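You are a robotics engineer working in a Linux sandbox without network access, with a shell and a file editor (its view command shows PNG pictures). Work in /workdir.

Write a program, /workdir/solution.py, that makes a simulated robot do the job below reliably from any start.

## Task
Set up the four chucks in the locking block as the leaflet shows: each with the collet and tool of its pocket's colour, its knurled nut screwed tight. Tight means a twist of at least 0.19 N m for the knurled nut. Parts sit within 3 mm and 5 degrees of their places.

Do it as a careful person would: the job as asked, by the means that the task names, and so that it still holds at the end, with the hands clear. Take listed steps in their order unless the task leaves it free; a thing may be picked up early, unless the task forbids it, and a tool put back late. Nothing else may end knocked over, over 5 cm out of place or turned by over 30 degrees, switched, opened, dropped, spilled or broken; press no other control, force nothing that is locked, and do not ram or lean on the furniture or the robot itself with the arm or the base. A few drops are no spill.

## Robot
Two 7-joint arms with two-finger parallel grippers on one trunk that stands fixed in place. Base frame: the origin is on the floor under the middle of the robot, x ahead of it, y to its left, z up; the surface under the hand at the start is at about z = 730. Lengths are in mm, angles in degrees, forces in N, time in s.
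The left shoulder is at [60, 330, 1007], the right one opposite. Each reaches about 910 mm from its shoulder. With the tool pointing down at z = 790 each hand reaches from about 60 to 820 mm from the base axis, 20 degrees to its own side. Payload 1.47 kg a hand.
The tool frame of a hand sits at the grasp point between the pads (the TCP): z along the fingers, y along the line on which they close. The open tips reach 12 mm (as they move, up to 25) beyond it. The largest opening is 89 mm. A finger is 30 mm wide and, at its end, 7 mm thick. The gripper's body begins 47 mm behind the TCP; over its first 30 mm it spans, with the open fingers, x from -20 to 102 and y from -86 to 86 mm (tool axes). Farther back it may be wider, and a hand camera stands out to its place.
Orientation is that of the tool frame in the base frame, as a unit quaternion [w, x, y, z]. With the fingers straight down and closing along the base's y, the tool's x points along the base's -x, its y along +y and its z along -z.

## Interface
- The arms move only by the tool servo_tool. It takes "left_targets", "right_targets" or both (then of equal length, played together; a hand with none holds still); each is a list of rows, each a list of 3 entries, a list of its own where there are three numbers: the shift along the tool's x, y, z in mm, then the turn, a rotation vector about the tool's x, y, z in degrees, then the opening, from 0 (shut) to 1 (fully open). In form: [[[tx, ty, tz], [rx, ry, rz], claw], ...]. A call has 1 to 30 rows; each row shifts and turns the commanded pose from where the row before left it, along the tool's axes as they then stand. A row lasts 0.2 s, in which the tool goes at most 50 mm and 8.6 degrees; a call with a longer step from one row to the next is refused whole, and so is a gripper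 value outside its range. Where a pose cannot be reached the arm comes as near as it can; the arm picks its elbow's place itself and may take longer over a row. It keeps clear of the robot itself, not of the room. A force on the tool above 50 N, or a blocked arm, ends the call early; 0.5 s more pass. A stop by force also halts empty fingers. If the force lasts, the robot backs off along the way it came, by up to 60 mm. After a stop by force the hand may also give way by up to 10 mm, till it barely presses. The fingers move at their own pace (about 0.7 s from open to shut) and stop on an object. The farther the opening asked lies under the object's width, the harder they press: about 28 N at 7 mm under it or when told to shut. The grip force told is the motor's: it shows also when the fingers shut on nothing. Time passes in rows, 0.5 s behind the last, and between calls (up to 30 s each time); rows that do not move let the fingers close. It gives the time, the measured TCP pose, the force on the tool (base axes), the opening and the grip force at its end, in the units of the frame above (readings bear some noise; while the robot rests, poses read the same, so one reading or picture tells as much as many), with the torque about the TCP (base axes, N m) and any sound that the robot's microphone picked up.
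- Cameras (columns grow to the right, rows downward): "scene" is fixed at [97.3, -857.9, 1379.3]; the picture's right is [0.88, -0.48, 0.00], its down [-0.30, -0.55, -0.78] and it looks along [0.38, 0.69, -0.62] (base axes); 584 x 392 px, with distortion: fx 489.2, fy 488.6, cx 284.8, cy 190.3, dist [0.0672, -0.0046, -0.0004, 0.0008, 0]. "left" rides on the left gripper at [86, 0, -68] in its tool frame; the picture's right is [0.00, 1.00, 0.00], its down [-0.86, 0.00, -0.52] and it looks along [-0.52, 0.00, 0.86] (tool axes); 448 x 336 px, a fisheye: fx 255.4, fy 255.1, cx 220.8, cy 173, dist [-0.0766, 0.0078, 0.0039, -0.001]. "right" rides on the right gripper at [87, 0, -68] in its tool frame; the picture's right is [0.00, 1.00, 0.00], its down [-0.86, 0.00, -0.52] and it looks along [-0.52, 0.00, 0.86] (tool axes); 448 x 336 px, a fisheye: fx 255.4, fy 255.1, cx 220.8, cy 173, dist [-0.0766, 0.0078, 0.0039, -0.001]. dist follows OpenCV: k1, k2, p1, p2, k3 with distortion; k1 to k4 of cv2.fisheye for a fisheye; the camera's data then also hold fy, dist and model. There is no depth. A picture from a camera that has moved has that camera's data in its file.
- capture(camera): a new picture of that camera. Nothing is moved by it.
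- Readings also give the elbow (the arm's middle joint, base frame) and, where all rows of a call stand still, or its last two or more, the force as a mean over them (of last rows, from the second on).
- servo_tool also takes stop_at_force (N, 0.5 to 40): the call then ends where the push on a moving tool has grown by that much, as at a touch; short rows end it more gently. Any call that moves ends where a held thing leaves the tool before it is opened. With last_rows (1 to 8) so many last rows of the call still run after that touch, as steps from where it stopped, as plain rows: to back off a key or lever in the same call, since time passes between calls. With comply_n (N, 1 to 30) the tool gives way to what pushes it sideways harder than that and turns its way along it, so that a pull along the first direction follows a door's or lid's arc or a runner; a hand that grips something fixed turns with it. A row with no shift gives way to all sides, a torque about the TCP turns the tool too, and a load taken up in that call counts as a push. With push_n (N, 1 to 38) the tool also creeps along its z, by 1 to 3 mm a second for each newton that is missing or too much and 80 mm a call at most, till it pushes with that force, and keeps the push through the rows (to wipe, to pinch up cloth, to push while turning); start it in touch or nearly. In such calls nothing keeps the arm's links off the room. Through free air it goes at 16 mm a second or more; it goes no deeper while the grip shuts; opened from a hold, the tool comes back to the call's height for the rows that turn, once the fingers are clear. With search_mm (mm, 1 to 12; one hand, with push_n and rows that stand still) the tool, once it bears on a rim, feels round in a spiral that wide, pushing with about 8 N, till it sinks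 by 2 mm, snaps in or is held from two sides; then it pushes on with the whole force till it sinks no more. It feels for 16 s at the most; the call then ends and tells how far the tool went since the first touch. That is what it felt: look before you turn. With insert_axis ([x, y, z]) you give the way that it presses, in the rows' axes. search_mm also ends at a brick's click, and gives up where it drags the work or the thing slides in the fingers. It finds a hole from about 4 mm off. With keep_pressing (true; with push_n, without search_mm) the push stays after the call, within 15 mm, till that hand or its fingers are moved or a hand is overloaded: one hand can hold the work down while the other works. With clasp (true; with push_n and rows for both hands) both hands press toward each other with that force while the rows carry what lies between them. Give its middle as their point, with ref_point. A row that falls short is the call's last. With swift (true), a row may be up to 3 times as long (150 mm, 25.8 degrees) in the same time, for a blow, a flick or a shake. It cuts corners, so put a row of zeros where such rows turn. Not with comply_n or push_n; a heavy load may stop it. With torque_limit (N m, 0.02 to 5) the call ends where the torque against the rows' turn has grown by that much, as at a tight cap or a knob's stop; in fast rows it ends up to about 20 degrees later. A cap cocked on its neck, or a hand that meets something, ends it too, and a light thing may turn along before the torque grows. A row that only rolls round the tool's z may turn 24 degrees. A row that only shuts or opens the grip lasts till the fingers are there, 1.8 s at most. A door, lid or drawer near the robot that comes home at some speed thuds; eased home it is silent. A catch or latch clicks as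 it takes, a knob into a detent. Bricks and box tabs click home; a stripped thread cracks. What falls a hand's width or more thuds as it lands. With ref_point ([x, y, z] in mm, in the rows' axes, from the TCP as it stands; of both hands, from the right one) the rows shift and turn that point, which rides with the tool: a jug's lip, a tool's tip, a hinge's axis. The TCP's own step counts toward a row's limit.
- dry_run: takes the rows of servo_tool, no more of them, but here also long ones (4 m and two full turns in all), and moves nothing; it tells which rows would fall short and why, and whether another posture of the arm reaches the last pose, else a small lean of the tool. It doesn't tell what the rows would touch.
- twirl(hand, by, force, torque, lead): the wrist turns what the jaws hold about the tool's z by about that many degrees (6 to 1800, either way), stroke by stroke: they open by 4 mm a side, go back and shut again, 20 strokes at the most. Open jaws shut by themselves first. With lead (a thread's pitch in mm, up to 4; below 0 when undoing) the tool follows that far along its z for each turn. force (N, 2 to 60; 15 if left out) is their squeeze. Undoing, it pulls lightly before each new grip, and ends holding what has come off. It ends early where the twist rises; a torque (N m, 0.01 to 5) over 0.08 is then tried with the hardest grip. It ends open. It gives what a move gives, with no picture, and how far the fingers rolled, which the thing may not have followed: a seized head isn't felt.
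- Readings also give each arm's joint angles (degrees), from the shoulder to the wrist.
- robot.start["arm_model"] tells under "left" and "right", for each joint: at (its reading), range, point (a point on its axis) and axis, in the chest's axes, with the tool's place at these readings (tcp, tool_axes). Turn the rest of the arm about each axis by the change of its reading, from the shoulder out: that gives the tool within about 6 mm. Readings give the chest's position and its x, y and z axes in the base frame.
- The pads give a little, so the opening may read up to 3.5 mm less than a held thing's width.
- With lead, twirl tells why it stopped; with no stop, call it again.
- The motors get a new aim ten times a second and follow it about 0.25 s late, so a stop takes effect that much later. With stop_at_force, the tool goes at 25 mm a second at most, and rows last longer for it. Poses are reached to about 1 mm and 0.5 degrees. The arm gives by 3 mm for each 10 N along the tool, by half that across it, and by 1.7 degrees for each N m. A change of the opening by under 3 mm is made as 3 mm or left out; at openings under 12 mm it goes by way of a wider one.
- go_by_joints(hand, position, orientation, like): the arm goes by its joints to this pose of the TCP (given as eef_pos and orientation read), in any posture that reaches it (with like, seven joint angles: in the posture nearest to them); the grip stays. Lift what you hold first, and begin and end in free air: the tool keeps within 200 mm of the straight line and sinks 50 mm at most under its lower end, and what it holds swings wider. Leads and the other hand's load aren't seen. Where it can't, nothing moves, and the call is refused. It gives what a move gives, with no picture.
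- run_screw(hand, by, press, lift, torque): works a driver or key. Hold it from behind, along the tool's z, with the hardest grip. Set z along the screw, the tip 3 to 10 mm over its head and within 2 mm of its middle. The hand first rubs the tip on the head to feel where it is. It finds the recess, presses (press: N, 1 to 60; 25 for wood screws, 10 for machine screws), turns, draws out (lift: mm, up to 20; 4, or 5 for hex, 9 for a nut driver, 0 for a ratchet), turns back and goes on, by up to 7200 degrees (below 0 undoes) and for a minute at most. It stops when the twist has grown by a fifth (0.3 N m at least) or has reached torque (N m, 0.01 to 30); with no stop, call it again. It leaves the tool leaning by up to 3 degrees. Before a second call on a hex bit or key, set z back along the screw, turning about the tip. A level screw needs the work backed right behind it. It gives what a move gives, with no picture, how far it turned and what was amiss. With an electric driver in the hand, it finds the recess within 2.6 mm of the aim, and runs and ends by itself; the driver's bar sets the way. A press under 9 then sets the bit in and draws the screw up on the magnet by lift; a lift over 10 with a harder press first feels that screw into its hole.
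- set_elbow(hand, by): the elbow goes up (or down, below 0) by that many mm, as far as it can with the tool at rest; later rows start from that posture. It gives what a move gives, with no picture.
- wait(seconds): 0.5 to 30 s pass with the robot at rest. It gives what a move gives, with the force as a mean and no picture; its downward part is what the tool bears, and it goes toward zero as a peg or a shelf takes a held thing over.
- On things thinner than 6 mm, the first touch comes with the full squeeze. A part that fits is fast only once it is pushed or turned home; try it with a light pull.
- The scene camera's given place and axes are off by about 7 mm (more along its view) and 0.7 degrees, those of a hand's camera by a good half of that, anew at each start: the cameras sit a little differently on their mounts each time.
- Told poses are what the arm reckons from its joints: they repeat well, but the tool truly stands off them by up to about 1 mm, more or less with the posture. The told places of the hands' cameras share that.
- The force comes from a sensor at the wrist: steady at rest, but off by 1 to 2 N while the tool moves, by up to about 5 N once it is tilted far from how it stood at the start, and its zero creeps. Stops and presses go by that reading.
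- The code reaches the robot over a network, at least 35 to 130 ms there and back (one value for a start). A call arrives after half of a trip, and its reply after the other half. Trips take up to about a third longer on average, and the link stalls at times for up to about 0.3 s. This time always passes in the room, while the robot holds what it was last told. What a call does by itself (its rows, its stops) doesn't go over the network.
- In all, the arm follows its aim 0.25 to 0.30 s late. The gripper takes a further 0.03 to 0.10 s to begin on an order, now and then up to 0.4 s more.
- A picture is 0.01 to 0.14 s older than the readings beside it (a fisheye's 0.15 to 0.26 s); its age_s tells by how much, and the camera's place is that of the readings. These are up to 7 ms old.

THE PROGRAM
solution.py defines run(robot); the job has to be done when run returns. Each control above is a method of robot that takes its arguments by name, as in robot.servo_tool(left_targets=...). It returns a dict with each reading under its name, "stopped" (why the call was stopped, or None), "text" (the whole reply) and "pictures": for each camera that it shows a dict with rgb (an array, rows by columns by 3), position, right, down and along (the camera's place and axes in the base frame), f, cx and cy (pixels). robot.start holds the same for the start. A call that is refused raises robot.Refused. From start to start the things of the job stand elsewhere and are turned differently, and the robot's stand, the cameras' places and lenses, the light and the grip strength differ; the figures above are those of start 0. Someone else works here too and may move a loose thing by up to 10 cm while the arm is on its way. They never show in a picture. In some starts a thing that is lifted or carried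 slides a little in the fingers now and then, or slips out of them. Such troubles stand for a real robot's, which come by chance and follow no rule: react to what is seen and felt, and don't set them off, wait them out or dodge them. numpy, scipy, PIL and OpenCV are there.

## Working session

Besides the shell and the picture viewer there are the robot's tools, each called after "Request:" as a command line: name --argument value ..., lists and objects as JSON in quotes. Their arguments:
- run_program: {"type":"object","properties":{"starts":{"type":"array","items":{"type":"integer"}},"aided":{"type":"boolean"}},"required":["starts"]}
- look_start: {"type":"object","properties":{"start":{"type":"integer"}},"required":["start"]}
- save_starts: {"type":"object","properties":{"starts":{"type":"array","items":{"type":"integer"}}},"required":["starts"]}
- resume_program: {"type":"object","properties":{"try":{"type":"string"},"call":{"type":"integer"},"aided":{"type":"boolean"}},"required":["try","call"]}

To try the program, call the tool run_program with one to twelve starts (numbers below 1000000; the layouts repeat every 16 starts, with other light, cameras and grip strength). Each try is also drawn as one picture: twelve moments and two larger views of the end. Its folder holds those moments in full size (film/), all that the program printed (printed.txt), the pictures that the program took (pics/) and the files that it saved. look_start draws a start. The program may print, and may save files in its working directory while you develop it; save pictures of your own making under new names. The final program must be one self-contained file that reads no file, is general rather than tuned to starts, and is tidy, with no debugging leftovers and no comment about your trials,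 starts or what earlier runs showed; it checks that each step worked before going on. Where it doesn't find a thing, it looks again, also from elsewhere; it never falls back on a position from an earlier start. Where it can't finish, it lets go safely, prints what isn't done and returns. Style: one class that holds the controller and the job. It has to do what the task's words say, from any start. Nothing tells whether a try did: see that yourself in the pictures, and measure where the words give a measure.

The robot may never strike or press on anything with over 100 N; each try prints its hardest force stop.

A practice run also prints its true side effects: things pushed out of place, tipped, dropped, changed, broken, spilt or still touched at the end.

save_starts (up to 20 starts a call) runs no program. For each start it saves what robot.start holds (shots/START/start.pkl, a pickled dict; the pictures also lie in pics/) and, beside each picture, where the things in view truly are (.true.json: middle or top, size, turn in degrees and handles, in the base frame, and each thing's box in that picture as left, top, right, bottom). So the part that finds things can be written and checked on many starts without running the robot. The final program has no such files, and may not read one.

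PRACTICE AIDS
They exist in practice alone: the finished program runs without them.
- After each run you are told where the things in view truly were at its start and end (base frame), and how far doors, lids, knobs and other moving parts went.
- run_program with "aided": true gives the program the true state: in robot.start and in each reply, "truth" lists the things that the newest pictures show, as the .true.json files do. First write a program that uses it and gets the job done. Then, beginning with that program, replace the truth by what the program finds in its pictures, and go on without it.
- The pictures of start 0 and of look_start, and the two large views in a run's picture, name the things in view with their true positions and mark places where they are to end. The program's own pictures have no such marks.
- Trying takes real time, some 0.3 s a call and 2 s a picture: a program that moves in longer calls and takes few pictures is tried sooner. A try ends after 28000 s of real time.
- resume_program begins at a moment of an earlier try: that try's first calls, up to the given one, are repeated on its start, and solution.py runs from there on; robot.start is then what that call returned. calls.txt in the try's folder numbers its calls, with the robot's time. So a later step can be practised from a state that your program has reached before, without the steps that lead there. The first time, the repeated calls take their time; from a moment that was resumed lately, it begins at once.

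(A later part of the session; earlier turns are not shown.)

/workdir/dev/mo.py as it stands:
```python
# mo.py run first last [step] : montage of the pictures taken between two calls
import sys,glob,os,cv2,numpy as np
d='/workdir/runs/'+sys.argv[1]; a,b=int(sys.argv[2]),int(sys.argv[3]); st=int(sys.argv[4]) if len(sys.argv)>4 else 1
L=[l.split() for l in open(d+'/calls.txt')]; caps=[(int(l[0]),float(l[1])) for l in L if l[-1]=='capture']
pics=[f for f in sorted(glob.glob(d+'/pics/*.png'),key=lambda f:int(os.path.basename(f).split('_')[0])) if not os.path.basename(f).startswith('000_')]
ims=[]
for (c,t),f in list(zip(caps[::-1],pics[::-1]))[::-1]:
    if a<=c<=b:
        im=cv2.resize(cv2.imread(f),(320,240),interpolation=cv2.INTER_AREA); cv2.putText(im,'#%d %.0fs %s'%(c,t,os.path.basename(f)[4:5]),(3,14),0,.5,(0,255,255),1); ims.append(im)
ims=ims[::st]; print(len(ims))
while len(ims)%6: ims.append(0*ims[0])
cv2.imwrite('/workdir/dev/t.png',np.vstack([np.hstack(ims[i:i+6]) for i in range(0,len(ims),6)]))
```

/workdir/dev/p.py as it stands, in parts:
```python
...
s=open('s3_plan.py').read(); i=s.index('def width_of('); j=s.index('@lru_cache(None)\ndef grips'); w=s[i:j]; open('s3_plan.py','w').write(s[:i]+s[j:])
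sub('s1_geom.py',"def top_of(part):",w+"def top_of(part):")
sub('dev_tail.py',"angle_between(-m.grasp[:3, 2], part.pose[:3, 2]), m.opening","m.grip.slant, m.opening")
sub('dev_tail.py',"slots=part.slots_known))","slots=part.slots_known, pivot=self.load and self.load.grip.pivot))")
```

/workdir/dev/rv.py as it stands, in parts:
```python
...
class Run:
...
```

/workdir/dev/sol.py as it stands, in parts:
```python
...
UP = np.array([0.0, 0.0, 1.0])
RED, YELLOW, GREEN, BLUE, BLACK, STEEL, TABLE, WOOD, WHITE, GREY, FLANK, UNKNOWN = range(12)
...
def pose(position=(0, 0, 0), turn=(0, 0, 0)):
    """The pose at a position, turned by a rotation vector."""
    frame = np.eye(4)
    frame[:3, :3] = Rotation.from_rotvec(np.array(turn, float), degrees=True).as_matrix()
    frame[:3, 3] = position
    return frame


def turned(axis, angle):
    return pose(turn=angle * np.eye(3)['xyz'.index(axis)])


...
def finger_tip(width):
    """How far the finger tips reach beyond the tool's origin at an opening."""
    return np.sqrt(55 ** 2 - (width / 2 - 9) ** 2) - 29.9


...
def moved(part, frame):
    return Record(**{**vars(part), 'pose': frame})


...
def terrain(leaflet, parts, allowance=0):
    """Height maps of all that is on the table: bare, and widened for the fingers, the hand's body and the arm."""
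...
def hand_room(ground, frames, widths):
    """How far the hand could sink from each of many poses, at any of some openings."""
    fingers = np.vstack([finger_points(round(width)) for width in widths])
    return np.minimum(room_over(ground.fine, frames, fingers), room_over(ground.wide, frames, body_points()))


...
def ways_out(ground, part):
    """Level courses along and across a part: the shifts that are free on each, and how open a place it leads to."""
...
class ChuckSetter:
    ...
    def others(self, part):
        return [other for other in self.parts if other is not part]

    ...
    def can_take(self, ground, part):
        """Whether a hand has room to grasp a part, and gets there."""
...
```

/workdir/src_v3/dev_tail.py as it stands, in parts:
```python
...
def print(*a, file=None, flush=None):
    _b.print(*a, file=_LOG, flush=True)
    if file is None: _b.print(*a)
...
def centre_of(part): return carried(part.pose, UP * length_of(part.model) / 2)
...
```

Request:
run_program --starts '[108,109,110,111,112,113,114,115]' --aided true

```text
start 108: the program ran to its end; ended at 1496 s after 849 calls; force stops 0; side effects: none; picture: runs/031_start108/film.png
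truly, at the start (base frame, mm): collet chuck middle [459.0, 75.0, 788.0], turned -14.0 degrees; red collet middle [326.0, 160.0, 741.0], turned 103.0 degrees; twist drill middle [579.0, -375.0, 788.0], turned -90.0 degrees; collet chuck middle [333.0, 234.0, 776.0], turned -13.0 degrees; yellow collet middle [632.0, 310.0, 759.0], turned 60.0 degrees; reamer middle [579.0, -425.0, 789.0], turned -90.0 degrees; collet chuck middle [414.0, 299.0, 788.0], turned 61.0 degrees; green collet middle [392.0, 17.0, 759.0], turned 2.0 degrees; edge finder middle [579.0, -325.0, 781.0], turned -90.0 degrees; collet chuck middle [634.0, 90.0, 788.0], turned 120.0 degrees; blue collet middle [612.0, -11.0, 759.0], turned 38.0 degrees; spot drill middle [579.0, -275.0, 783.0], turned -90.0 degrees; knurled nut middle [337.0, -319.0, 749.0], turned -116.0 degrees; knurled nut middle [365.0, -116.0, 753.0], turned 153.0 degrees; knurled nut middle [552.0, -479.0, 750.0], turned 134.0 degrees; knurled nut middle [368.0, -210.0, 753.0], turned -133.0 degrees
truly, at the end (base frame, mm): collet chuck middle [539.0, 42.0, 794.0], turned -88.0 degrees; red collet middle [539.0, 43.0, 835.0], turned -146.0 degrees; twist drill middle [539.0, 43.0, 864.0], turned -62.0 degrees; collet chuck middle [539.0, -33.0, 794.0], turned -92.0 degrees; yellow collet middle [538.0, -32.0, 835.0], turned 10.0 degrees; reamer middle [538.0, -32.0, 865.0], turned -63.0 degrees; collet chuck middle [539.0, -183.0, 794.0], turned 92.0 degrees; green collet middle [539.0, -107.0, 835.0], turned -102.0 degrees; edge finder middle [539.0, -107.0, 857.0], turned -75.0 degrees; collet chuck middle [539.0, -108.0, 794.0], turned 91.0 degrees; blue collet middle [538.0, -182.0, 835.0], turned 55.0 degrees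; spot drill middle [538.0, -182.0, 859.0], turned -90.0 degrees; knurled nut middle [539.0, 42.0, 841.0], turned 6.0 degrees; knurled nut middle [539.0, -108.0, 841.0], turned 63.0 degrees; knurled nut middle [539.0, -33.0, 841.0], turned -117.0 degrees; knurled nut middle [539.0, -183.0, 841.0], turned -132.0 degrees
   #259 heard thud
Trouble: simulated slip
   #592 heard thud
Trouble: simulated slip
   #798 STOP twirl: the twist at the wrist rose to the torque asked for
   #810 STOP twirl: the twist at the wrist rose to the torque asked for
   #825 STOP twirl: the twist at the wrist rose to the torque asked for
   #844 STOP twirl: the twist at the wrist rose to the torque asked for
All four chucks are set up and their nuts are tight.
real 1124 s

start 109: the program ran to its end; ended at 2580 s after 1566 calls; force stops 0; side effects: none; picture: runs/031_start109/film.png
truly, at the start (base frame, mm): collet chuck middle [701.0, 187.0, 788.0], turned 93.0 degrees; red collet middle [374.0, 255.0, 741.0], turned -64.0 degrees; twist drill middle [629.0, -375.0, 788.0], turned -90.0 degrees; collet chuck middle [662.0, 327.0, 788.0], turned -78.0 degrees; yellow collet middle [481.0, -224.0, 759.0], turned 125.0 degrees; reamer middle [629.0, -425.0, 789.0], turned -90.0 degrees; collet chuck middle [408.0, 27.0, 788.0], turned 85.0 degrees; green collet middle [486.0, 255.0, 759.0], turned -23.0 degrees; edge finder middle [629.0, -325.0, 781.0], turned -90.0 degrees; collet chuck middle [664.0, 403.0, 750.0], turned -6.0 degrees; blue collet middle [455.0, -125.0, 759.0], turned -172.0 degrees; spot drill middle [629.0, -275.0, 783.0], turned -90.0 degrees; knurled nut middle [560.0, -480.0, 749.0], turned -11.0 degrees; knurled nut middle [701.0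, -58.0, 753.0], turned -156.0 degrees; knurled nut middle [533.0, -304.0, 753.0], turned 42.0 degrees; knurled nut middle [677.0, -304.0, 753.0], turned 71.0 degrees
truly, at the end (base frame, mm): collet chuck middle [589.0, 42.0, 794.0], turned 88.0 degrees; red collet middle [589.0, 42.0, 835.0], turned 31.0 degrees; twist drill middle [589.0, 42.0, 864.0], turned -113.0 degrees; collet chuck middle [589.0, -108.0, 794.0], turned -90.0 degrees; yellow collet middle [589.0, -32.0, 835.0], turned 125.0 degrees; reamer middle [590.0, -32.0, 865.0], turned -63.0 degrees; collet chuck middle [589.0, -33.0, 794.0], turned 88.0 degrees; green collet middle [584.0, -67.0, 807.0], turned 77.0 degrees; edge finder middle [629.0, -325.0, 781.0], turned -90.0 degrees; collet chuck middle [589.0, -183.0, 794.0], turned -88.0 degrees; blue collet middle [589.0, -183.0, 835.0], turned -174.0 degrees; spot drill middle [590.0, -183.0, 859.0], turned -89.0 degrees; knurled nut middle [560.0, -480.0, 749.0], turned -11.0 degrees; knurled nut middle [589.0, -33.0, 841.0], turned -162.0 degrees; knurled nut middle [589.0, 42.0, 841.0], turned 44.0 degrees; knurled nut middle [589.0, -183.0, 841.0], turned 91.0 degrees
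Trouble: the yellow collet is no longer where it was
Trouble: simulated slip
Trouble: no hand can get at the green collet
Trouble: no hand can get at the green collet
Trouble: no hand can get at the green collet
Trouble: no hand can get at the green collet
Trouble: no hand can get at the green collet
Trouble: no hand can get at the green collet
Trouble: no hand can get at the green collet
Trouble: no hand can get at the green collet
Trouble: no hand can get at the green collet
Trouble: no hand can get at the green collet
Trouble: no hand can get at the green collet
Trouble: no hand can get at the green collet
Trouble: no hand can get at the green collet
   #1125 STOP go_by_joints: stopped (right hand): the held thing left the tool; the commanded pose is now the measured one
   #1125 heard thud
Trouble: a move ended early: stopped (right hand): the held thing left the tool; the commanded pose is now the measured one
   #1460 heard thud
Trouble: simulated slip
   #1529 STOP twirl: the twist at the wrist rose to the torque asked for
   #1545 STOP twirl: the twist at the wrist rose to the torque asked for
   #1561 STOP twirl: the twist at the wrist rose to the torque asked for
Not done: the green pocket lacks its collet, tool, nut.
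real 1722 s

start 110: the program ran to its end; ended at 1844 s after 1181 calls; force stops 0; side effects: chuck nut on the floor; picture: runs/031_start110/film.png
truly, at the start (base frame, mm): collet chuck middle [439.0, 360.0, 791.0], turned -90.0 degrees; red collet middle [497.0, 427.0, 759.0], turned 136.0 degrees; twist drill middle [529.0, -275.0, 788.0], turned -90.0 degrees; collet chuck middle [558.0, 421.0, 788.0], turned -14.0 degrees; yellow collet middle [350.0, -96.0, 759.0], turned -121.0 degrees; reamer middle [529.0, -325.0, 789.0], turned -90.0 degrees; collet chuck middle [520.0, 212.0, 787.0], turned -175.0 degrees; green collet middle [300.0, 415.0, 759.0], turned -91.0 degrees; edge finder middle [529.0, -225.0, 781.0], turned -90.0 degrees; collet chuck middle [287.0, 224.0, 776.0], turned -44.0 degrees; blue collet middle [366.0, 32.0, 759.0], turned -110.0 degrees; spot drill middle [529.0, -175.0, 783.0], turned -90.0 degrees; knurled nut middle [286.0, -160.0, 748.0], turned -15.0 degrees; knurled nut middle [347.0, -296.0, 753.0], turned 30.0 degrees; knurled nut middle [600.0, -383.0, 748.0], turned -172.0 degrees; knurled nut middle [450.0, -381.0, 749.0], turned -24.0 degrees
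truly, at the end (base frame, mm): collet chuck middle [489.0, 142.0, 794.0], turned -90.0 degrees; red collet middle [489.0, 142.0, 835.0], turned 45.0 degrees; twist drill middle [490.0, 142.0, 864.0], turned -62.0 degrees; collet chuck middle [489.0, -83.0, 794.0], turned -89.0 degrees; yellow collet middle [488.0, 67.0, 835.0], turned -119.0 degrees; reamer middle [488.0, 67.0, 865.0], turned -49.0 degrees; collet chuck middle [489.0, 67.0, 794.0], turned -88.0 degrees; green collet middle [489.0, -8.0, 835.0], turned -141.0 degrees; edge finder middle [489.0, -8.0, 857.0], turned -73.0 degrees; collet chuck middle [489.0, -8.0, 794.0], turned -88.0 degrees; blue collet middle [489.0, -82.0, 835.0], turned -110.0 degrees; spot drill middle [488.0, -82.0, 859.0], turned -75.0 degrees; knurled nut middle [489.0, -83.0, 841.0], turned 45.0 degrees; knurled nut middle [489.0, 67.0, 841.0], turned -23.0 degrees; knurled nut middle [489.0, -8.0, 841.0], turned 94.0 degrees
Trouble: simulated slip
Trouble: simulated slip
   #611 heard thud
Trouble: simulated slip
   #851 heard thud
   #852 heard thud
Trouble: simulated slip
   #1139 STOP twirl: the twist at the wrist rose to the torque asked for
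   #1152 STOP twirl: the twist at the wrist rose to the torque asked for
   #1176 STOP twirl: the twist at the wrist rose to the torque asked for
Not done: the red pocket lacks its nut.
real 1307 s

start 111: the program ran to its end; ended at 1617 s after 927 calls; force stops 0; side effects: none; picture: runs/031_start111/film.png
truly, at the start (base frame, mm): collet chuck middle [746.0, 51.0, 788.0], turned -14.0 degrees; red collet middle [563.0, -67.0, 759.0], turned -103.0 degrees; twist drill middle [679.0, -425.0, 788.0], turned -90.0 degrees; collet chuck middle [459.0, 99.0, 788.0], turned -136.0 degrees; yellow collet middle [765.0, 226.0, 759.0], turned 83.0 degrees; reamer middle [679.0, -475.0, 789.0], turned -90.0 degrees; collet chuck middle [589.0, 125.0, 791.0], turned -90.0 degrees; green collet middle [694.0, 265.0, 759.0], turned 30.0 degrees; edge finder middle [679.0, -375.0, 781.0], turned -90.0 degrees; collet chuck middle [746.0, 131.0, 788.0], turned -132.0 degrees; blue collet middle [519.0, -34.0, 759.0], turned -16.0 degrees; spot drill middle [679.0, -325.0, 783.0], turned -90.0 degrees; knurled nut middle [537.0, -156.0, 753.0], turned -128.0 degrees; knurled nut middle [435.0, -45.0, 748.0], turned -18.0 degrees; knurled nut middle [681.0, -536.0, 748.0], turned 105.0 degrees; knurled nut middle [456.0, -514.0, 750.0], turned -46.0 degrees
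truly, at the end (base frame, mm): collet chuck middle [639.0, -158.0, 794.0], turned -89.0 degrees; red collet middle [639.0, -9.0, 835.0], turned -144.0 degrees; twist drill middle [640.0, -9.0, 864.0], turned -62.0 degrees; collet chuck middle [639.0, -83.0, 794.0], turned -88.0 degrees; yellow collet middle [640.0, -83.0, 835.0], turned 67.0 degrees; reamer middle [640.0, -83.0, 865.0], turned -61.0 degrees; collet chuck middle [639.0, -233.0, 794.0], turned -91.0 degrees; green collet middle [639.0, -158.0, 835.0], turned 68.0 degrees; edge finder middle [639.0, -158.0, 857.0], turned -3.0 degrees; collet chuck middle [639.0, -8.0, 794.0], turned -90.0 degrees; blue collet middle [639.0, -233.0, 835.0], turned 160.0 degrees; spot drill middle [639.0, -233.0, 859.0], turned -92.0 degrees; knurled nut middle [639.0, -233.0, 841.0], turned -176.0 degrees; knurled nut middle [639.0, -158.0, 841.0], turned -1.0 degrees; knurled nut middle [639.0, -83.0, 841.0], turned -150.0 degrees; knurled nut middle [639.0, -8.0, 841.0], turned 107.0 degrees
Trouble: simulated slip
   #573 heard thud
Trouble: simulated slip
   #887 STOP twirl: the twist at the wrist rose to the torque asked for
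   #897 STOP twirl: the twist at the wrist rose to the torque asked for
   #912 STOP twirl: the twist at the wrist rose to the torque asked for
   #923 STOP twirl: the twist at the wrist rose to the torque asked for
All four chucks are set up and their nuts are tight.
real 1207 s

start 112: the program ran to its end; ended at 1629 s after 964 calls; force stops 0; side effects: none; picture: runs/031_start112/film.png
truly, at the start (base frame, mm): collet chuck middle [378.0, 18.0, 788.0], turned -18.0 degrees; red collet middle [304.0, 209.0, 759.0], turned 66.0 degrees; twist drill middle [529.0, -375.0, 788.0], turned -90.0 degrees; collet chuck middle [306.0, 266.0, 788.0], turned 93.0 degrees; yellow collet middle [387.0, -202.0, 759.0], turned 56.0 degrees; reamer middle [529.0, -425.0, 789.0], turned -90.0 degrees; collet chuck middle [320.0, -81.0, 788.0], turned 142.0 degrees; green collet middle [373.0, 130.0, 759.0], turned -14.0 degrees; edge finder middle [529.0, -325.0, 781.0], turned -90.0 degrees; collet chuck middle [591.0, 55.0, 788.0], turned 125.0 degrees; blue collet middle [601.0, 140.0, 759.0], turned 23.0 degrees; spot drill middle [529.0, -275.0, 783.0], turned -90.0 degrees; knurled nut middle [330.0, -189.0, 753.0], turned 13.0 degrees; knurled nut middle [591.0, -179.0, 753.0], turned -54.0 degrees; knurled nut middle [321.0, -466.0, 753.0], turned -29.0 degrees; knurled nut middle [450.0, -269.0, 753.0], turned 124.0 degrees
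truly, at the end (base frame, mm): collet chuck middle [489.0, -108.0, 794.0], turned -89.0 degrees; red collet middle [488.0, 42.0, 835.0], turned 67.0 degrees; twist drill middle [488.0, 42.0, 864.0], turned -62.0 degrees; collet chuck middle [489.0, 42.0, 794.0], turned 90.0 degrees; yellow collet middle [488.0, -33.0, 835.0], turned 55.0 degrees; reamer middle [488.0, -33.0, 865.0], turned -48.0 degrees; collet chuck middle [489.0, -183.0, 794.0], turned 90.0 degrees; green collet middle [489.0, -108.0, 835.0], turned -66.0 degrees; edge finder middle [489.0, -108.0, 857.0], turned -76.0 degrees; collet chuck middle [489.0, -33.0, 794.0], turned 88.0 degrees; blue collet middle [488.0, -183.0, 835.0], turned 21.0 degrees; spot drill middle [488.0, -182.0, 859.0], turned -64.0 degrees; knurled nut middle [489.0, -108.0, 841.0], turned 12.0 degrees; knurled nut middle [489.0, -183.0, 841.0], turned -52.0 degrees; knurled nut middle [489.0, 42.0, 841.0], turned -14.0 degrees; knurled nut middle [489.0, -33.0, 841.0], turned -59.0 degrees
   #255 heard thud
Trouble: simulated slip
   #529 heard thud
Trouble: simulated slip
   #631 heard thud
Trouble: simulated slip
Trouble: the nut does not go into its place
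Trouble: the nut does not go into its place
   #912 STOP twirl: the twist at the wrist rose to the torque asked for
   #931 STOP twirl: the twist at the wrist rose to the torque asked for
   #947 STOP twirl: the twist at the wrist rose to the torque asked for
   #959 STOP twirl: the twist at the wrist rose to the torque asked for
All four chucks are set up and their nuts are tight.
real 1207 s

start 113: the program ran to its end; ended at 1600 s after 934 calls; force stops 0; side effects: none; picture: runs/031_start113/film.png
truly, at the start (base frame, mm): collet chuck middle [380.0, 328.0, 788.0], turned 146.0 degrees; red collet middle [400.0, -43.0, 759.0], turned -76.0 degrees; twist drill middle [579.0, -375.0, 788.0], turned -90.0 degrees; collet chuck middle [338.0, 50.0, 776.0], turned -127.0 degrees; yellow collet middle [420.0, 34.0, 759.0], turned -99.0 degrees; reamer middle [579.0, -425.0, 789.0], turned -90.0 degrees; collet chuck middle [609.0, 376.0, 753.0], turned 179.0 degrees; green collet middle [617.0, 49.0, 759.0], turned -88.0 degrees; edge finder middle [579.0, -325.0, 781.0], turned -90.0 degrees; collet chuck middle [450.0, -125.0, 788.0], turned 31.0 degrees; blue collet middle [635.0, 129.0, 759.0], turned -36.0 degrees; spot drill middle [579.0, -275.0, 783.0], turned -90.0 degrees; knurled nut middle [531.0, -296.0, 753.0], turned -103.0 degrees; knurled nut middle [677.0, -355.0, 750.0], turned -106.0 degrees; knurled nut middle [383.0, -427.0, 753.0], turned -117.0 degrees; knurled nut middle [535.0, -409.0, 753.0], turned -158.0 degrees
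truly, at the end (base frame, mm): collet chuck middle [539.0, -108.0, 794.0], turned 92.0 degrees; red collet middle [539.0, 42.0, 835.0], turned -143.0 degrees; twist drill middle [539.0, 42.0, 864.0], turned -33.0 degrees; collet chuck middle [539.0, -33.0, 794.0], turned -91.0 degrees; yellow collet middle [540.0, -33.0, 835.0], turned -104.0 degrees; reamer middle [539.0, -33.0, 865.0], turned -62.0 degrees; collet chuck middle [539.0, -183.0, 794.0], turned -90.0 degrees; green collet middle [539.0, -108.0, 835.0], turned -95.0 degrees; edge finder middle [539.0, -108.0, 857.0], turned -74.0 degrees; collet chuck middle [539.0, 42.0, 794.0], turned 91.0 degrees; blue collet middle [539.0, -183.0, 835.0], turned -50.0 degrees; spot drill middle [539.0, -183.0, 859.0], turned -90.0 degrees; knurled nut middle [539.0, -183.0, 841.0], turned -82.0 degrees; knurled nut middle [539.0, -33.0, 841.0], turned -82.0 degrees; knurled nut middle [539.0, 42.0, 841.0], turned -76.0 degrees; knurled nut middle [539.0, -108.0, 841.0], turned -149.0 degrees
Trouble: simulated slip
Trouble: the hand cannot place the chuck as it holds it
   #372 heard thud
Trouble: simulated slip
   #552 heard thud
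Trouble: simulated slip
   #889 STOP twirl: the twist at the wrist rose to the torque asked for
   #901 STOP twirl: the twist at the wrist rose to the torque asked for
   #916 STOP twirl: the twist at the wrist rose to the torque asked for
   #930 STOP twirl: the twist at the wrist rose to the torque asked for
All four chucks are set up and their nuts are tight.
real 1197 s

start 114: the program ran to its end; ended at 1425 s after 809 calls; force stops 0; side effects: none; picture: runs/031_start114/film.png
truly, at the start (base frame, mm): collet chuck middle [373.0, 394.0, 776.0], turned 22.0 degrees; red collet middle [287.0, 385.0, 747.0], turned -128.0 degrees; twist drill middle [529.0, -325.0, 788.0], turned -90.0 degrees; collet chuck middle [423.0, 430.0, 751.0], turned 45.0 degrees; yellow collet middle [286.0, 260.0, 747.0], turned -25.0 degrees; reamer middle [529.0, -375.0, 789.0], turned -90.0 degrees; collet chuck middle [581.0, 122.0, 788.0], turned 179.0 degrees; green collet middle [329.0, 12.0, 759.0], turned -137.0 degrees; edge finder middle [529.0, -275.0, 781.0], turned -90.0 degrees; collet chuck middle [608.0, 351.0, 788.0], turned 123.0 degrees; blue collet middle [315.0, 174.0, 759.0], turned -73.0 degrees; spot drill middle [529.0, -225.0, 783.0], turned -90.0 degrees; knurled nut middle [419.0, -336.0, 753.0], turned 12.0 degrees; knurled nut middle [288.0, -65.0, 749.0], turned 127.0 degrees; knurled nut middle [401.0, -68.0, 753.0], turned 15.0 degrees; knurled nut middle [584.0, -261.0, 753.0], turned -174.0 degrees
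truly, at the end (base frame, mm): collet chuck middle [489.0, 92.0, 794.0], turned 91.0 degrees; red collet middle [489.0, 92.0, 835.0], turned -175.0 degrees; twist drill middle [489.0, 91.0, 864.0], turned -45.0 degrees; collet chuck middle [489.0, -58.0, 794.0], turned 91.0 degrees; yellow collet middle [489.0, 17.0, 835.0], turned -52.0 degrees; reamer middle [489.0, 17.0, 865.0], turned -62.0 degrees; collet chuck middle [489.0, -133.0, 794.0], turned 91.0 degrees; green collet middle [489.0, -58.0, 835.0], turned -138.0 degrees; edge finder middle [489.0, -58.0, 857.0], turned -72.0 degrees; collet chuck middle [489.0, 17.0, 794.0], turned 90.0 degrees; blue collet middle [489.0, -133.0, 835.0], turned -35.0 degrees; spot drill middle [489.0, -134.0, 859.0], turned -91.0 degrees; knurled nut middle [489.0, -133.0, 841.0], turned 17.0 degrees; knurled nut middle [489.0, 17.0, 841.0], turned -5.0 degrees; knurled nut middle [489.0, -58.0, 841.0], turned -83.0 degrees; knurled nut middle [489.0, 92.0, 841.0], turned -143.0 degrees
   #107 heard thud
Trouble: simulated slip
   #323 heard thud
Trouble: simulated slip
   #763 STOP twirl: the twist at the wrist rose to the torque asked for
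   #777 STOP twirl: the twist at the wrist rose to the torque asked for
   #794 STOP twirl: the twist at the wrist rose to the torque asked for
   #805 STOP twirl: the twist at the wrist rose to the torque asked for
All four chucks are set up and their nuts are tight.
real 1086 s

start 115: the program ran to its end; ended at 1519 s after 904 calls; force stops 0; side effects: none; picture: runs/031_start115/film.png
truly, at the start (base frame, mm): collet chuck middle [675.0, -43.0, 788.0], turned -162.0 degrees; red collet middle [458.0, -132.0, 759.0], turned -99.0 degrees; twist drill middle [629.0, -425.0, 788.0], turned -90.0 degrees; collet chuck middle [428.0, 271.0, 788.0], turned 155.0 degrees; yellow collet middle [419.0, -21.0, 759.0], turned -89.0 degrees; reamer middle [629.0, -475.0, 789.0], turned -90.0 degrees; collet chuck middle [539.0, 125.0, 791.0], turned -90.0 degrees; green collet middle [686.0, 118.0, 759.0], turned 15.0 degrees; edge finder middle [629.0, -375.0, 781.0], turned -90.0 degrees; collet chuck middle [610.0, 62.0, 786.0], turned 180.0 degrees; blue collet middle [715.0, 20.0, 759.0], turned 84.0 degrees; spot drill middle [629.0, -325.0, 783.0], turned -90.0 degrees; knurled nut middle [684.0, -165.0, 753.0], turned -53.0 degrees; knurled nut middle [387.0, -140.0, 749.0], turned 80.0 degrees; knurled nut middle [442.0, -508.0, 753.0], turned 62.0 degrees; knurled nut middle [440.0, -227.0, 753.0], turned 113.0 degrees
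truly, at the end (base frame, mm): collet chuck middle [589.0, -233.0, 794.0], turned -88.0 degrees; twist drill middle [589.0, -7.0, 864.0], turned -60.0 degrees; collet chuck middle [589.0, -83.0, 794.0], turned 92.0 degrees; reamer middle [590.0, -82.0, 865.0], turned 160.0 degrees; collet chuck middle [589.0, -158.0, 794.0], turned -88.0 degrees; green collet middle [590.0, -157.0, 835.0], turned -27.0 degrees; edge finder middle [590.0, -157.0, 857.0], turned -76.0 degrees; collet chuck middle [589.0, -8.0, 794.0], turned -89.0 degrees; blue collet middle [589.0, -233.0, 835.0], turned 84.0 degrees; spot drill middle [589.0, -233.0, 859.0], turned -90.0 degrees; knurled nut middle [589.0, -233.0, 841.0], turned -57.0 degrees; knurled nut middle [589.0, -83.0, 841.0], turned -73.0 degrees; knurled nut middle [589.0, -8.0, 841.0], turned 118.0 degrees; knurled nut middle [589.0, -158.0, 841.0], turned 113.0 degrees
   #302 heard thud
Trouble: simulated slip
Trouble: simulated slip
   #858 STOP twirl: the twist at the wrist rose to the torque asked for
   #868 STOP twirl: the twist at the wrist rose to the torque asked for
   #884 STOP twirl: the twist at the wrist rose to the torque asked for
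   #900 STOP twirl: the twist at the wrist rose to the torque asked for
All four chucks are set up and their nuts are tight.
real 1139 s
```

```bash
cd /workdir/dev; export OMP_NUM_THREADS=1; rm slip.txt; grep -n "SLIP\|Trouble\|nudge\|plan green collet\|found green collet" ../runs/031_start109/log.txt | cut -c1-220 | head -60; echo; grep -n "SLIP" ../runs/031_start110/log.txt;  grep -B12 -A3 "SLIP nut" ../runs/031_start110/log.txt | cut -c1-200; python odd.py 031_start112 | grep -A70 "SLIP nut" | cut -c1-170;  python odd.py 031_start113 | grep -A14 "SLIP chuck" | cut -c1-170
```

```text
33:#91 t135 found green collet: [-103.  325.   17.] err [0.3 0.4 0.6] tilt 0.0/0 0.64 436 492
136:Trouble: the yellow collet is no longer where it was
157:#350 t506 plan green collet: at [-102.9  325.    17.3] tilt 0 left cost 5 slant 0 open 44 -> [  0.  -37.5  76. ] True
164:SLIP collet [ 11.4  21.1 136.5]
165:Trouble: simulated slip
174:#382 t549 found green collet: [ 8. -2. 65.] err [-0.2  0.1  0.5] tilt 82.6/82 0.67 328 569
181:#399 t571 found green collet: [ 9. -2. 65.] err [-0.   0.3  0.5] tilt 83.0/82 0.65 391 742
183:#405 t586 nudge green collet: right 53.5 False False [ 45.6 -10.9  80.2] [ 0.5  0.9 -0. ] [-0.9  0.5  0. ] [-18.2  10.5   0. ] [-15.    8.6   1.1]
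190:#424 t609 found green collet: [-3.  2. 66.] err [0.7 0.5 1. ] tilt 82.9/82 0.65 420 752
191:Trouble: no hand can get at the green collet
236:#525 t758 found green collet: [-3.  2. 65.] err [0.7 0.5 0.7] tilt 82.9/82 0.62 433 770
237:Trouble: no hand can get at the green collet
243:#538 t775 found green collet: [-3.  2. 66.] err [0.5 0.4 0.9] tilt 82.8/82 0.64 340 757
244:Trouble: no hand can get at the green collet
250:#554 t799 found green collet: [-3.  2. 66.] err [0.5 0.6 1. ] tilt 82.9/82 0.63 382 742
252:#560 t815 nudge green collet: right 8.7 False False [40.7 -6.7 80.9] [ 1.  -0.3 -0. ] [-1.   0.3  0. ] [-20.3   5.6   0. ] [-17.    4.5  -0.1]
258:#578 t836 found green collet: [-12.   4.  65.] err [ 0.6 -0.2  0.6] tilt 82.2/82 0.69 409 703
260:#584 t850 nudge green collet: right 45.6 False False [-54.9  16.   84.9] [ 1.  -0.3 -0. ] [ 1.  -0.3  0. ] [20.3 -5.6  0. ] [17.8 -3.1  0. ]
266:#598 t867 found green collet: [-2.  3. 66.] err [0.8 0.2 0.9] tilt 83.0/82 0.61 454 765
267:Trouble: no hand can get at the green collet
273:#616 t890 found green collet: [-2.  3. 66.] err [0.6 0.  1.1] tilt 82.6/82 0.62 403 775
275:#624 t909 nudge green collet: right 32.0 False False [41.9 -6.1 80.8] [ 1.  -0.3 -0. ] [-1.   0.3  0. ] [-20.3   5.6   0. ] [-16.2   4.8   0.5]
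281:#640 t928 found green collet: [-11.   4.  65.] err [ 0.7 -0.1  0.8] tilt 82.4/82 0.66 396 706
283:#646 t945 nudge green collet: right 67.9 False False [-53.7  16.2  85.1] [ 1.  -0.3 -0. ] [ 1.  -0.3  0. ] [20.3 -5.5  0. ] [17.3 -4.6 -0.2]
289:#662 t964 found green collet: [-1.  2. 65.] err [ 0.5 -0.3  0.8] tilt 82.8/82 0.62 430 767
291:#668 t981 nudge green collet: right 53.8 False False [42.8 -6.1 80.5] [-1.   0.3 -0. ] [-1.   0.3  0. ] [-20.3   5.4   0. ] [-16.5   5.2  -0. ]
297:#684 t1001 found green collet: [-10.   4.  65.] err [-0.  -0.3  0.6] tilt 82.8/82 0.62 390 774
300:#693 t1021 nudge green collet: right 88.4 False False [-48.5   2.7  85. ] [ 0.2  1.  -0. ] [ 1.  -0.2  0. ] [23.3 -5.9  0. ] [20.1 -4.9  0.6]
306:#711 t1045 found green collet: [ 1.  2. 65.] err [ 0.4 -0.1  0.5] tilt 82.8/82 0.64 433 763
308:#719 t1063 nudge green collet: right 80.7 False False [44.5 -7.3 80.3] [ 1.  -0.3 -0. ] [-1.   0.3  0. ] [-23.    6.9   0. ] [-20.2   6.4   0.1]
314:#735 t1082 found green collet: [-11.   5.  65.] err [0.1 0.1 0.4] tilt 82.8/82 0.68 398 706
316:#741 t1099 nudge green collet: right 110.2 False False [-54.1  17.2  84.7] [-1.   0.3 -0. ] [ 1.  -0.3  0. ] [20.2 -5.8  0. ] [17.2 -5.4  0.2]
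322:#755 t1116 found green collet: [-1.  2. 65.] err [0.9 0.5 0.7] tilt 82.7/82 0.63 433 768
323:Trouble: no hand can get at the green collet
329:#771 t1136 found green collet: [-2.  2. 65.] err [0.9 0.4 0.8] tilt 82.6/82 0.64 407 748
330:Trouble: no hand can get at the green collet
336:#787 t1158 found green collet: [-2.  2. 65.] err [0.8 0.3 0.7] tilt 83.0/82 0.64 419 749
337:Trouble: no hand can get at the green collet
343:#803 t1179 found green collet: [-2.  2. 65.] err [0.9 0.3 0.7] tilt 82.8/82 0.62 427 740
344:Trouble: no hand can get at the green collet
350:#819 t1201 found green collet: [-2.  2. 65.] err [0.9 0.3 0.7] tilt 83.0/82 0.61 435 741
351:Trouble: no hand can get at the green collet
357:#835 t1222 found green collet: [-2.  2. 65.] err [0.8 0.2 0.7] tilt 82.8/82 0.61 426 740
358:Trouble: no hand can get at the green collet
364:#851 t1243 found green collet: [-2.  2. 65.] err [0.9 0.2 0.7] tilt 82.9/82 0.62 429 742
365:Trouble: no hand can get at the green collet
371:#867 t1263 found green collet: [-1.  2. 65.] err [1.  0.3 0.7] tilt 82.6/82 0.63 415 740
372:Trouble: no hand can get at the green collet
378:#883 t1286 found green collet: [-1.  2. 66.] err [0.9 0.3 0.9] tilt 82.9/82 0.64 444 743
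379:Trouble: no hand can get at the green collet
385:#897 t1304 found green collet: [-2.  2. 66.] err [0.9 0.4 0.9] tilt 82.9/82 0.62 403 749
387:#903 t1320 nudge green collet: right 96.9 False False [42.1 -7.  80.7] [-1.   0.3 -0. ] [-1.   0.3  0. ] [-20.2   5.7   0. ] [-17.4   4.8  -0.2]
393:#919 t1341 found green collet: [-11.   4.  65.] err [ 0.6 -0.2  0.6] tilt 82.7/82 0.65 395 775
398:#930 t1368 nudge green collet: left 130.5 False False [-49.    3.5  84.8] [-0.3 -1.  -0. ] [ 1.  -0.3  0. ] [23.1 -6.4  0. ] [20.9 -5.8  0.9]
407:#950 t1398 found green collet: [ 1.  2. 65.] err [0.9 0.4 0.8] tilt 82.8/82 0.63 428 773
409:#958 t1417 nudge green collet: right 124.3 False False [44.  -7.5 80.5] [ 1.  -0.3 -0. ] [-1.   0.3  0. ] [-20.2   5.7   0. ] [-17.3   4.4   0.6]
415:#974 t1436 found green collet: [-9.  4. 65.] err [0.3 0.6 0.7] tilt 82.5/82 0.65 403 716
417:#981 t1455 nudge green collet: right 152.7 False False [-47.2   3.2  85. ] [ 0.3  1.  -0. ] [ 1.  -0.3  0. ] [20.3 -5.5  0. ] [17.6 -3.9  0.7]
423:#999 t1478 found green collet: [-0.  3. 65.] err [0.1 0.2 0.6] tilt 82.7/82 0.65 391 764
425:#1005 t1497 nudge green collet: right 145.9 False False [42.7 -8.9 80.4] [-0.9  0.3 -0. ] [-0.9  0.3  0. ] [-22.7   7.9   0. ] [-19.5   6.9  -0.2]

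73:SLIP chuck [ 14.5 153.8 124.7]
183:SLIP collet [-38.8 -77.3 151.2]
286:SLIP tool [  64.7 -225.7  155.8]
393:SLIP nut [-17.8 -31.5 198.7]
#831 t1108 swept right [-0.1, -0.1, 0.3] [-0.5, -0.1, 0.6, 0.1, 0.3, -0.1, -0.1] [35.6, -27.7, 0.0, 165.6, -0.0, 42.1, 148.6]
#833 t1109 found nut: [-203. -190.    7.] err [0.2 0.3 0.5] tilt 23.9/24 0.68 877 1362
#833 t1109 plan nut: at [-203.1 -190.3    6.5] tilt 24 left cost 23 slant -15 open 61 -> [  0.  112.5  93. ] True
#835 t1116 swept right [0.3, -0.4, 0.6] [-0.2, 0.0, 0.1, -0.1, 0.1, -0.0, -0.1] [-53.5, -27.9, 0.0, 133.4, -0.0, 74.5, 1.5]
#836 t1119 swept left [-0.5, 1.3, -0.1] [-1.3, -0.0, 1.2, 0.1, 0.1, -0.0, 0.0] [7.3, -6.8, 0.3, 121.8, -5.6, 63.6, 38.6]
#837 t1122 swept left [-0.1, -0.2, 0.3] [-1.6, 0.1, 1.8, -0.2, -0.7, 0.1, 0.6] [67.3, 14.3, 1.3, 110.3, -10.8, 52.7, 75.3]
#840 t1124 track nut: mv [ 0.  -0.6 -0.4] rot [ 0.   0.4 -0. ] err [ 0.8 -0.2  0.8] tilt 24.3/24 0.70 1188 1333
#843 t1128 track nut: mv [ 0.5  0.2 -0.3] rot [-0.1 -0.1  0. ] err [ 1.3 -0.4  1.2] tilt 24.2/24 0.60 1016 1094
#844 t1130 shut nut: w 40.7 g 24
#847 t1132 hold nut: mv [-1.2  0.1 -0.2] rot [ 0.  -0.  -0.1] err [ 1.4 -0.5  1. ] tilt 24.3/23 0.53
#847 t1132 drawn left [-207.4, -189.3, 52.2] 92.35047212089785
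#850 t1138 swept left [0.7, 0.1, 0.4] [0.1, 0.1, -0.1, -0.2, -0.1, 0.1, -0.0] [39.0, 19.8, 1.0, 90.9, -2.3, 78.7, 22.6]
SLIP nut [-17.8 -31.5 198.7]
   #851 heard thud
   #852 heard thud
Trouble: simulated slip
SLIP nut [-17.5 -158. 198.5]
 #631 heard thud
Trouble: simulated slip
#698 t933 drawn right [-168.7, -396.6, 53.3] 53.65266945895462
#727 t976 plan nut: at [-16.9 -198.8 11.4] tilt 179 right cost 76 slant -120 open 50 -> [-123.8 -320. 21. ] False
#765 t1032 plan nut: at [-137.4 -316.7 21.4] tilt 90 left cost 74 slant 75 open 61 -> [-100. 80. 0.] False
#783 t1073 drawn left [-150.2, -311.9, 64.8] 35.1597217477476
#790 t1086 shift nut: [1.2 0.9 0. ]
#796 t1093 down nut: (0, 0, 0) 7.5
#806 t1101 shift nut: [1.3 1.2 0. ]
#811 t1107 down nut: (0, 0, 0) 7.2
Trouble: the nut does not go into its place
#821 t1116 shift nut: [0.3 1.2 0. ]
#826 t1122 down nut: (0, 0, 0) 7.1
#836 t1130 shift nut: [0.1 1.2 0. ]
#841 t1136 down nut: (0, 0, 0) 7.5
Trouble: the nut does not go into its place
#931 t1418 twirl nut: the twist at the wrist rose to the torque asked for 1052.0 127.9
All four chucks are set up and their nuts are tight.
real 1207 s
SLIP chuck [68.8 264.6 140. ]
Trouble: simulated slip
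#261 t382 plan chuck: at [103.5 254.8 20.6] tilt 75 left cost 110 slant -15 open 52 -> [0. -112.5 6. ] True
Trouble: the hand cannot place the chuck as it holds it
#368 t537 drawn right [-139.3, 26.8, 72.0] 24.33532429678894
SLIP collet [-73.9 57.7 156.7]
 #372 heard thud
Trouble: simulated slip
SLIP tool [66.3 -160.8 166.5]
 #552 heard thud
Trouble: simulated slip
#693 t943 plan red tool: at [97.7 -204.8 2.9] tilt 90 right cost 55 slant -90 open 15 -> [0. 112.5 76. ] True
#698 t952 track red tool: mv [0.1 -0.1 0.1] rot [0. 0.1 -0.2] err [-0.8 1.1 -0.3] tilt 90.1/90 0.33 414 468
#795 t1080 hold nut: mv [-0. -0.1 -0. ] rot [-0. 0. -0.] err [-0.6 0.2 -0.1] tilt 0.2/1 0.33
#823 t1117 drawn right [-156.7, -357.0, 54.1] 41.73804997195879
```

```bash
cd /workdir/dev; export OMP_NUM_THREADS=1; sed -n '/^#765 .* plan/,/^#900/p' ../runs/031_start112/log.txt | grep -v swept | cut -c1-170 | head -50; sed -n '/^#261 .* plan/,/^#320/p' ../runs/031_start113/log.txt | grep -v swept | cut -c1-170 | head -20; python mo.py 031_start109 375 430
```

```text
#765 t1032 plan nut: at [-137.4 -316.7   21.4] tilt 90 left cost 74 slant 75 open 61 -> [-100.   80.    0.] False
#773 t1062 track nut: mv [-0.9  0.3  0.1] rot [-0.   0.5 -0.2] err [0.5 0.3 0.4] tilt 89.4/90 0.46 1041 1436
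#778 t1068 track nut: mv [0.1 0.  0. ] rot [-0.   0.  -0.1] err [0.3 0.3 0.4] tilt 89.4/90 0.50 862 1300
#780 t1071 shut nut: w 41.2 g 26
#783 t1073 hold nut: mv [0.1 0.3 0.2] rot [ 0. -0.  0.] err [1.2 0.4 0.6] tilt 89.3/90 0.45
#783 t1073 drawn left [-150.2, -311.9, 64.8] 35.1597217477476
#790 t1086 hold nut: mv [0.1 0.3 0.1] rot [ 0.  -0.   0.4] err [0.6 0.8 0.8] tilt 0.3/1 0.59
#790 t1086 shift nut: [1.2 0.9 0. ]
#796 t1093 down nut: (0, 0, 0) 7.5
#798 t1094 hold nut: mv [ 0.1 -0.   0.1] rot [ 0.  -0.   0.2] err [0.8 1.4 0.4] tilt 0.4/1 0.62
#801 t1097 hold nut: mv [0. 0. 0.] rot [0.  0.  0.2] err [0.5 1.6 1.2] tilt 0.6/1 0.60
#806 t1101 hold nut: mv [ 0. -0.  0.] rot [0.  0.  0.1] err [0.5 1.2 1.2] tilt 0.4/1 0.60
#806 t1101 shift nut: [1.3 1.2 0. ]
#811 t1107 down nut: (0, 0, 0) 7.2
#813 t1108 hold nut: mv [ 0. -0.  0.] rot [0.  0.  0.1] err [0.5 1.5 1.1] tilt 0.2/1 0.63
#816 t1111 hold nut: mv [ 0.  0. -0.] rot [0.  0.  0.1] err [-0.   1.7  1.2] tilt 0.2/1 0.60
Trouble: the nut does not go into its place
#821 t1116 hold nut: mv [ 0. -0. -0.] rot [0. 0. 0.] err [0.6 1.8 1.2] tilt 0.1/1 0.62
#821 t1116 shift nut: [0.3 1.2 0. ]
#826 t1122 down nut: (0, 0, 0) 7.1
#828 t1123 hold nut: mv [ 0. -0.  0.] rot [-0.  0. -0.] err [-0.   1.1  0.8] tilt 0.3/1 0.63
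#831 t1125 hold nut: mv [-0.  0. -0.] rot [-0.  0.  0.] err [0.2 1.7 0.8] tilt 0.2/1 0.59
#836 t1130 hold nut: mv [ 0.  0. -0.] rot [0.  0.  0.1] err [0.1 1.6 0.6] tilt 0.3/1 0.62
#836 t1130 shift nut: [0.1 1.2 0. ]
#841 t1136 down nut: (0, 0, 0) 7.5
#843 t1137 hold nut: mv [ 0. -0.  0.] rot [-0.  0. -0.] err [0.3 1.4 1.2] tilt 0.0/1 0.62
#846 t1140 hold nut: mv [ 0.  0. -0.] rot [-0.  0.  0.] err [0.3 1.9 1. ] tilt 0.3/1 0.61
Trouble: the nut does not go into its place
#867 t1175 found nut: [-101.   82.   11.] err [-0.  -0.5  0.5] tilt 0.0/0 0.78 940 1279
== checkpoint 0867 call 867 cpu 131
#878 t1193 seen nut: [-101.   82.   11.] err [-0.3  0.8  0.2] tilt 0.0/0 0.69 763 1269
#878 t1193 plan nut: at [-101.3   82.2   11.2] tilt 0 left cost 8 slant 0 open 61 -> [ 0.  37.5 93. ] True
#883 t1199 track nut: mv [0.2 0.3 0. ] rot [-0.  0.  0.] err [-0.5  0.5  0.2] tilt 0.0/0 0.66 734 1394
#887 t1203 track nut: mv [-0.1  0.1  0. ] rot [ 0. -0. -0.] err [-0.6  0.6  0.2] tilt 0.0/0 0.65 972 1446
#888 t1205 shut nut: w 41.2 g 28
#891 t1207 hold nut: mv [0.2 0.6 0.2] rot [ 0. -0. -0.] err [-1.4  1.4 -0.3] tilt 0.3/0 0.42
#896 t1215 hold nut: mv [0.1 0.1 0.1] rot [-0. -0. -0.] err [-0.9  1.1 -0.8] tilt 0.1/0 0.53
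#896 t1215 shift nut: [-0.2  0.2  0. ]
#900 t1224 down nut: (0, 0, 0) -0.7
#261 t382 plan chuck: at [103.5 254.8  20.6] tilt 75 left cost 110 slant -15 open 52 -> [   0.  -112.5    6. ] True
#266 t395 track chuck: mv [ 0.2 -0.   0.3] rot [0.2 0.1 0. ] err [-1.2  0.1  0.4] tilt 75.2/75 spin -1.4 0.65 2230 2502
#269 t399 track chuck: mv [ 0.4  0.2 -0. ] rot [ 0.   0.  -0.1] err [-1.3 -0.1  0.8] tilt 75.3/75 spin -1.1 0.61 1950 2370
#270 t400 shut chuck: w 30.9 g 28
#273 t404 hold chuck: mv [-0.4  0.5 -0. ] rot [ 0.6  0.  -0.1] err [-1.2  0.1  1.1] tilt 75.2/75 spin -2.5 0.63
#279 t414 hold chuck: mv [-5.1  0.1  0.6] rot [ -0.2 -13.7  -0.4] err [-0.4  0.7 -0.2] tilt 13.9/14 spin -1.1 0.70
Trouble: the hand cannot place the chuck as it holds it
#284 t421 hold chuck: mv [0.1 0.  0. ] rot [ 0.  0. -0.] err [-0.9  0.3  0.3] tilt 0.2/0 spin -0.1 0.72
#284 t421 shift chuck: [ 0.2 -0.2  0. ]
#294 t438 down chuck: (0, 0, 0) -0.2
#311 t459 found chuck: [-51. 245.  49.] err [-0.4  0.4  0.1] tilt 0.0/0 spin 46.1 0.72 582 1018
== checkpoint 0311 call 311 cpu 67
#317 t468 seen chuck: [-51. 245.  49.] err [-0.2  0.3  0. ] tilt 0.0/0 spin 0.1 0.78 617 990
#317 t468 plan chuck: at [-50.6 245.4  49.2] tilt 0 right cost 7 slant 0 open 52 -> [   0.  -112.5    6. ] True
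12
```

View /workdir/dev/t.png

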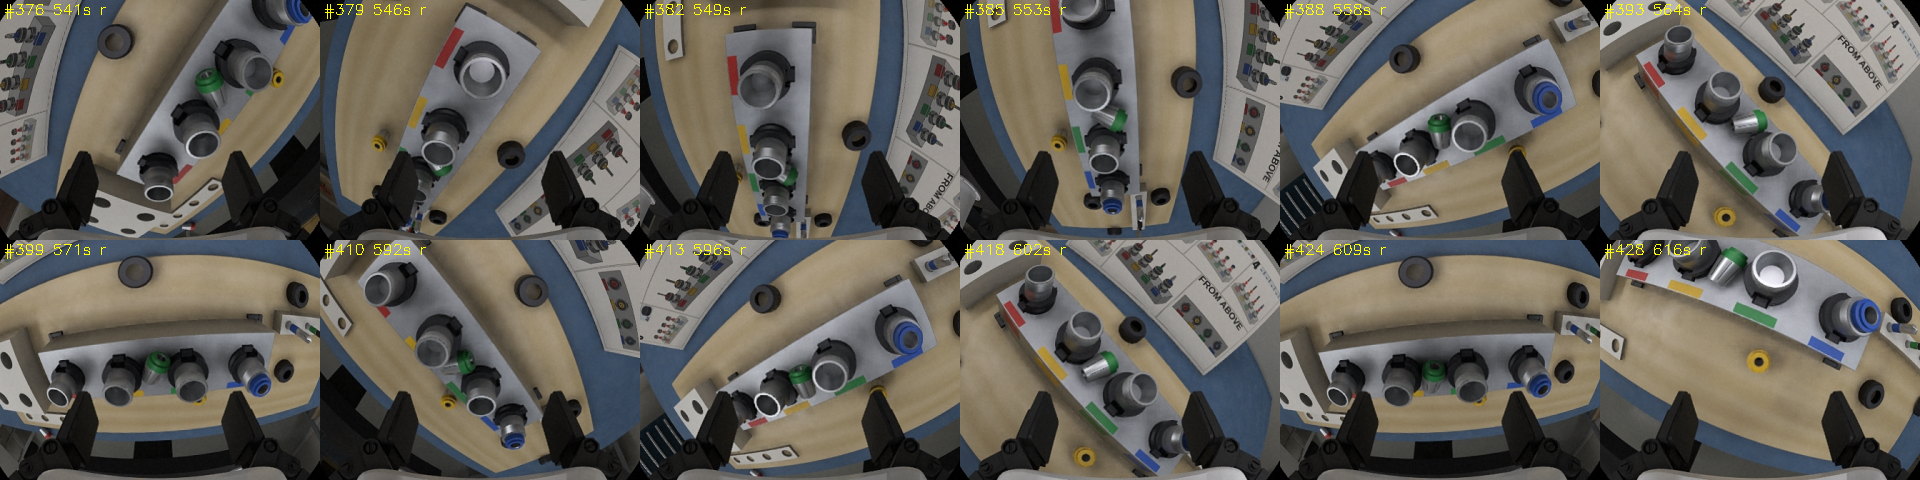

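```bash
cd /workdir/dev; export OMP_NUM_THREADS=1; grep -n "def finger_boxes" -A16 sol.py; grep -n "def finger_tip" -A6 sol.py; ls ../runs/031_start109/ | grep "ck_0[345]"; cat > w3.py <<'E'
from rv import *
import sys
J=Run('031_start109',sys.argv[1]).J
p=[p for p in J.parts if p.model==('collet',GREEN)][0]; print(centre_of(p),p.pose[:3,2])
ground=terrain(J.leaflet,J.others(p))
for dx in range(-45,46,5):
    q=moved(p,pose((dx,0,0))@p.pose); print(dx,J.can_take(ground,q),end='; ')
print()
for c in ways_out(ground,p): print(c.ahead,c.way,c.rolls,len(c.shifts),[round(s.cost) for s in (rolling_strokes if c.rolls else pushing_strokes)(ground,p,c)])
for lean in (0,20,30,45):
  for turn in (0,90,180,270):
    front=7 if turn%180 else 15
    out=[]
    for x in range(-40,41,10):
        f=pose((x,0,58))@turned('y',-lean)@pose((-front,0,0),turn*UP)@turned('y',180)@pose(-finger_tip(0)*UP)
        out.append(hand_room(ground,f[None],(0,))[0].round())
    print(lean,turn,np.array(out))
E
python w3.py 0424 || python w3.py 0428
```

```text
253:def finger_boxes(width):
254-    """The fingers' blades, ribs, knuckles and links, as boxes in the tool frame."""
255-    tip, half = finger_tip(width), width / 2
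256-    boxes = [((-16, half, tip - 42), (16, half + 7, tip)),
257-             ((-10, half + 7, tip - 42), (10, half + 15, tip - 7)),
258-             ((-18, max(half - 8, 0), tip - 56), (18, half + 18, tip - 39)),
259-             ((-9, max(half - 8, 0), -75), (9, half + 33, tip - 54))]
260-    return [(np.multiply(low, (1, s, 1)), np.multiply(high, (1, s, 1))) for low, high in boxes for s in (1, -1)]
261-
262-
263-# ---------------------------------------------------------------------------------------------- pictures
264-
265-def project(view, points):
266-    """Pixel places of points in a hand camera's picture."""
267-    local = (points - view.eye[:3, 3]) @ view.eye[:3, :3]
268-    radius = np.hypot(local[..., 0], local[..., 1]) + 1e-9
269-    angle = np.minimum(np.arctan2(radius, local[..., 2]), 1.5)
248:def finger_tip(width):
249-    """How far the finger tips reach beyond the tool's origin at an opening."""
250-    return np.sqrt(55 ** 2 - (width / 2 - 9) ** 2) - 29.9
251-
252-
253-def finger_boxes(width):
254-    """The fingers' blades, ribs, knuckles and links, as boxes in the tool frame."""
ck_0306.pkl
ck_0342.pkl
ck_0382.pkl
ck_0406.pkl
ck_0424.pkl
ck_0457.pkl
ck_0503.pkl
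ck_0525.pkl
ck_0538.pkl
ck_0561.pkl
ck_0585.pkl
ck_0598.pkl
[-2.73  2.   65.62] [ 0.96 -0.25  0.12]
-45 True; -40 True; -35 True; -30 False; -25 False; -20 False; -15 False; -10 False; -5 False; 0 False; 5 False; 10 False; 15 False; 20 False; 25 True; 30 True; 35 True; 40 True; 45 True; 
[ 0.97 -0.26  0.  ] 30 False 9 []
[-0.97  0.26  0.  ] 30 False 9 []
0 0 [ 4.  4.  4.  4. -5. -5. -5. -5.  4.]
0 90 [  4.   4.   4. -12. -12. -12. -12.   4.   4.]
0 180 [ 4.  4.  4.  4. -5. -5. -5. -5.  4.]
0 270 [  4.   4.   4. -12. -12. -12. -12.   4.   4.]
20 0 [  4.  -0.  -3.  -7.  -9. -12. -14. -14.  -9.]
20 90 [  4.   0.  -1. -12. -16. -17. -17.  -4.  -1.]
20 180 [  4.  -0.  -3.  -7.  -9. -12. -14. -14.  -9.]
20 270 [  4.   0.  -1. -12. -16. -17. -17.  -4.  -1.]
30 0 [  4.  -2.  -9. -12. -12. -16. -19. -19. -14.]
30 90 [  4.  -3.  -3. -12. -19. -19. -19.  -7.  -3.]
30 180 [  4.  -2.  -9. -12. -12. -16. -19. -19. -14.]
30 270 [  4.  -3.  -3. -12. -19. -19. -19.  -7.  -3.]
45 0 [  1.  -8. -18. -18. -18. -25. -25. -25. -19.]
45 90 [  2.  -6.  -7. -15. -22. -22. -22. -12.  -7.]
45 180 [  1.  -8. -18. -18. -18. -25. -25. -25. -19.]
45 270 [  2.  -6.  -7. -15. -22. -22. -22. -12.  -7.]
```

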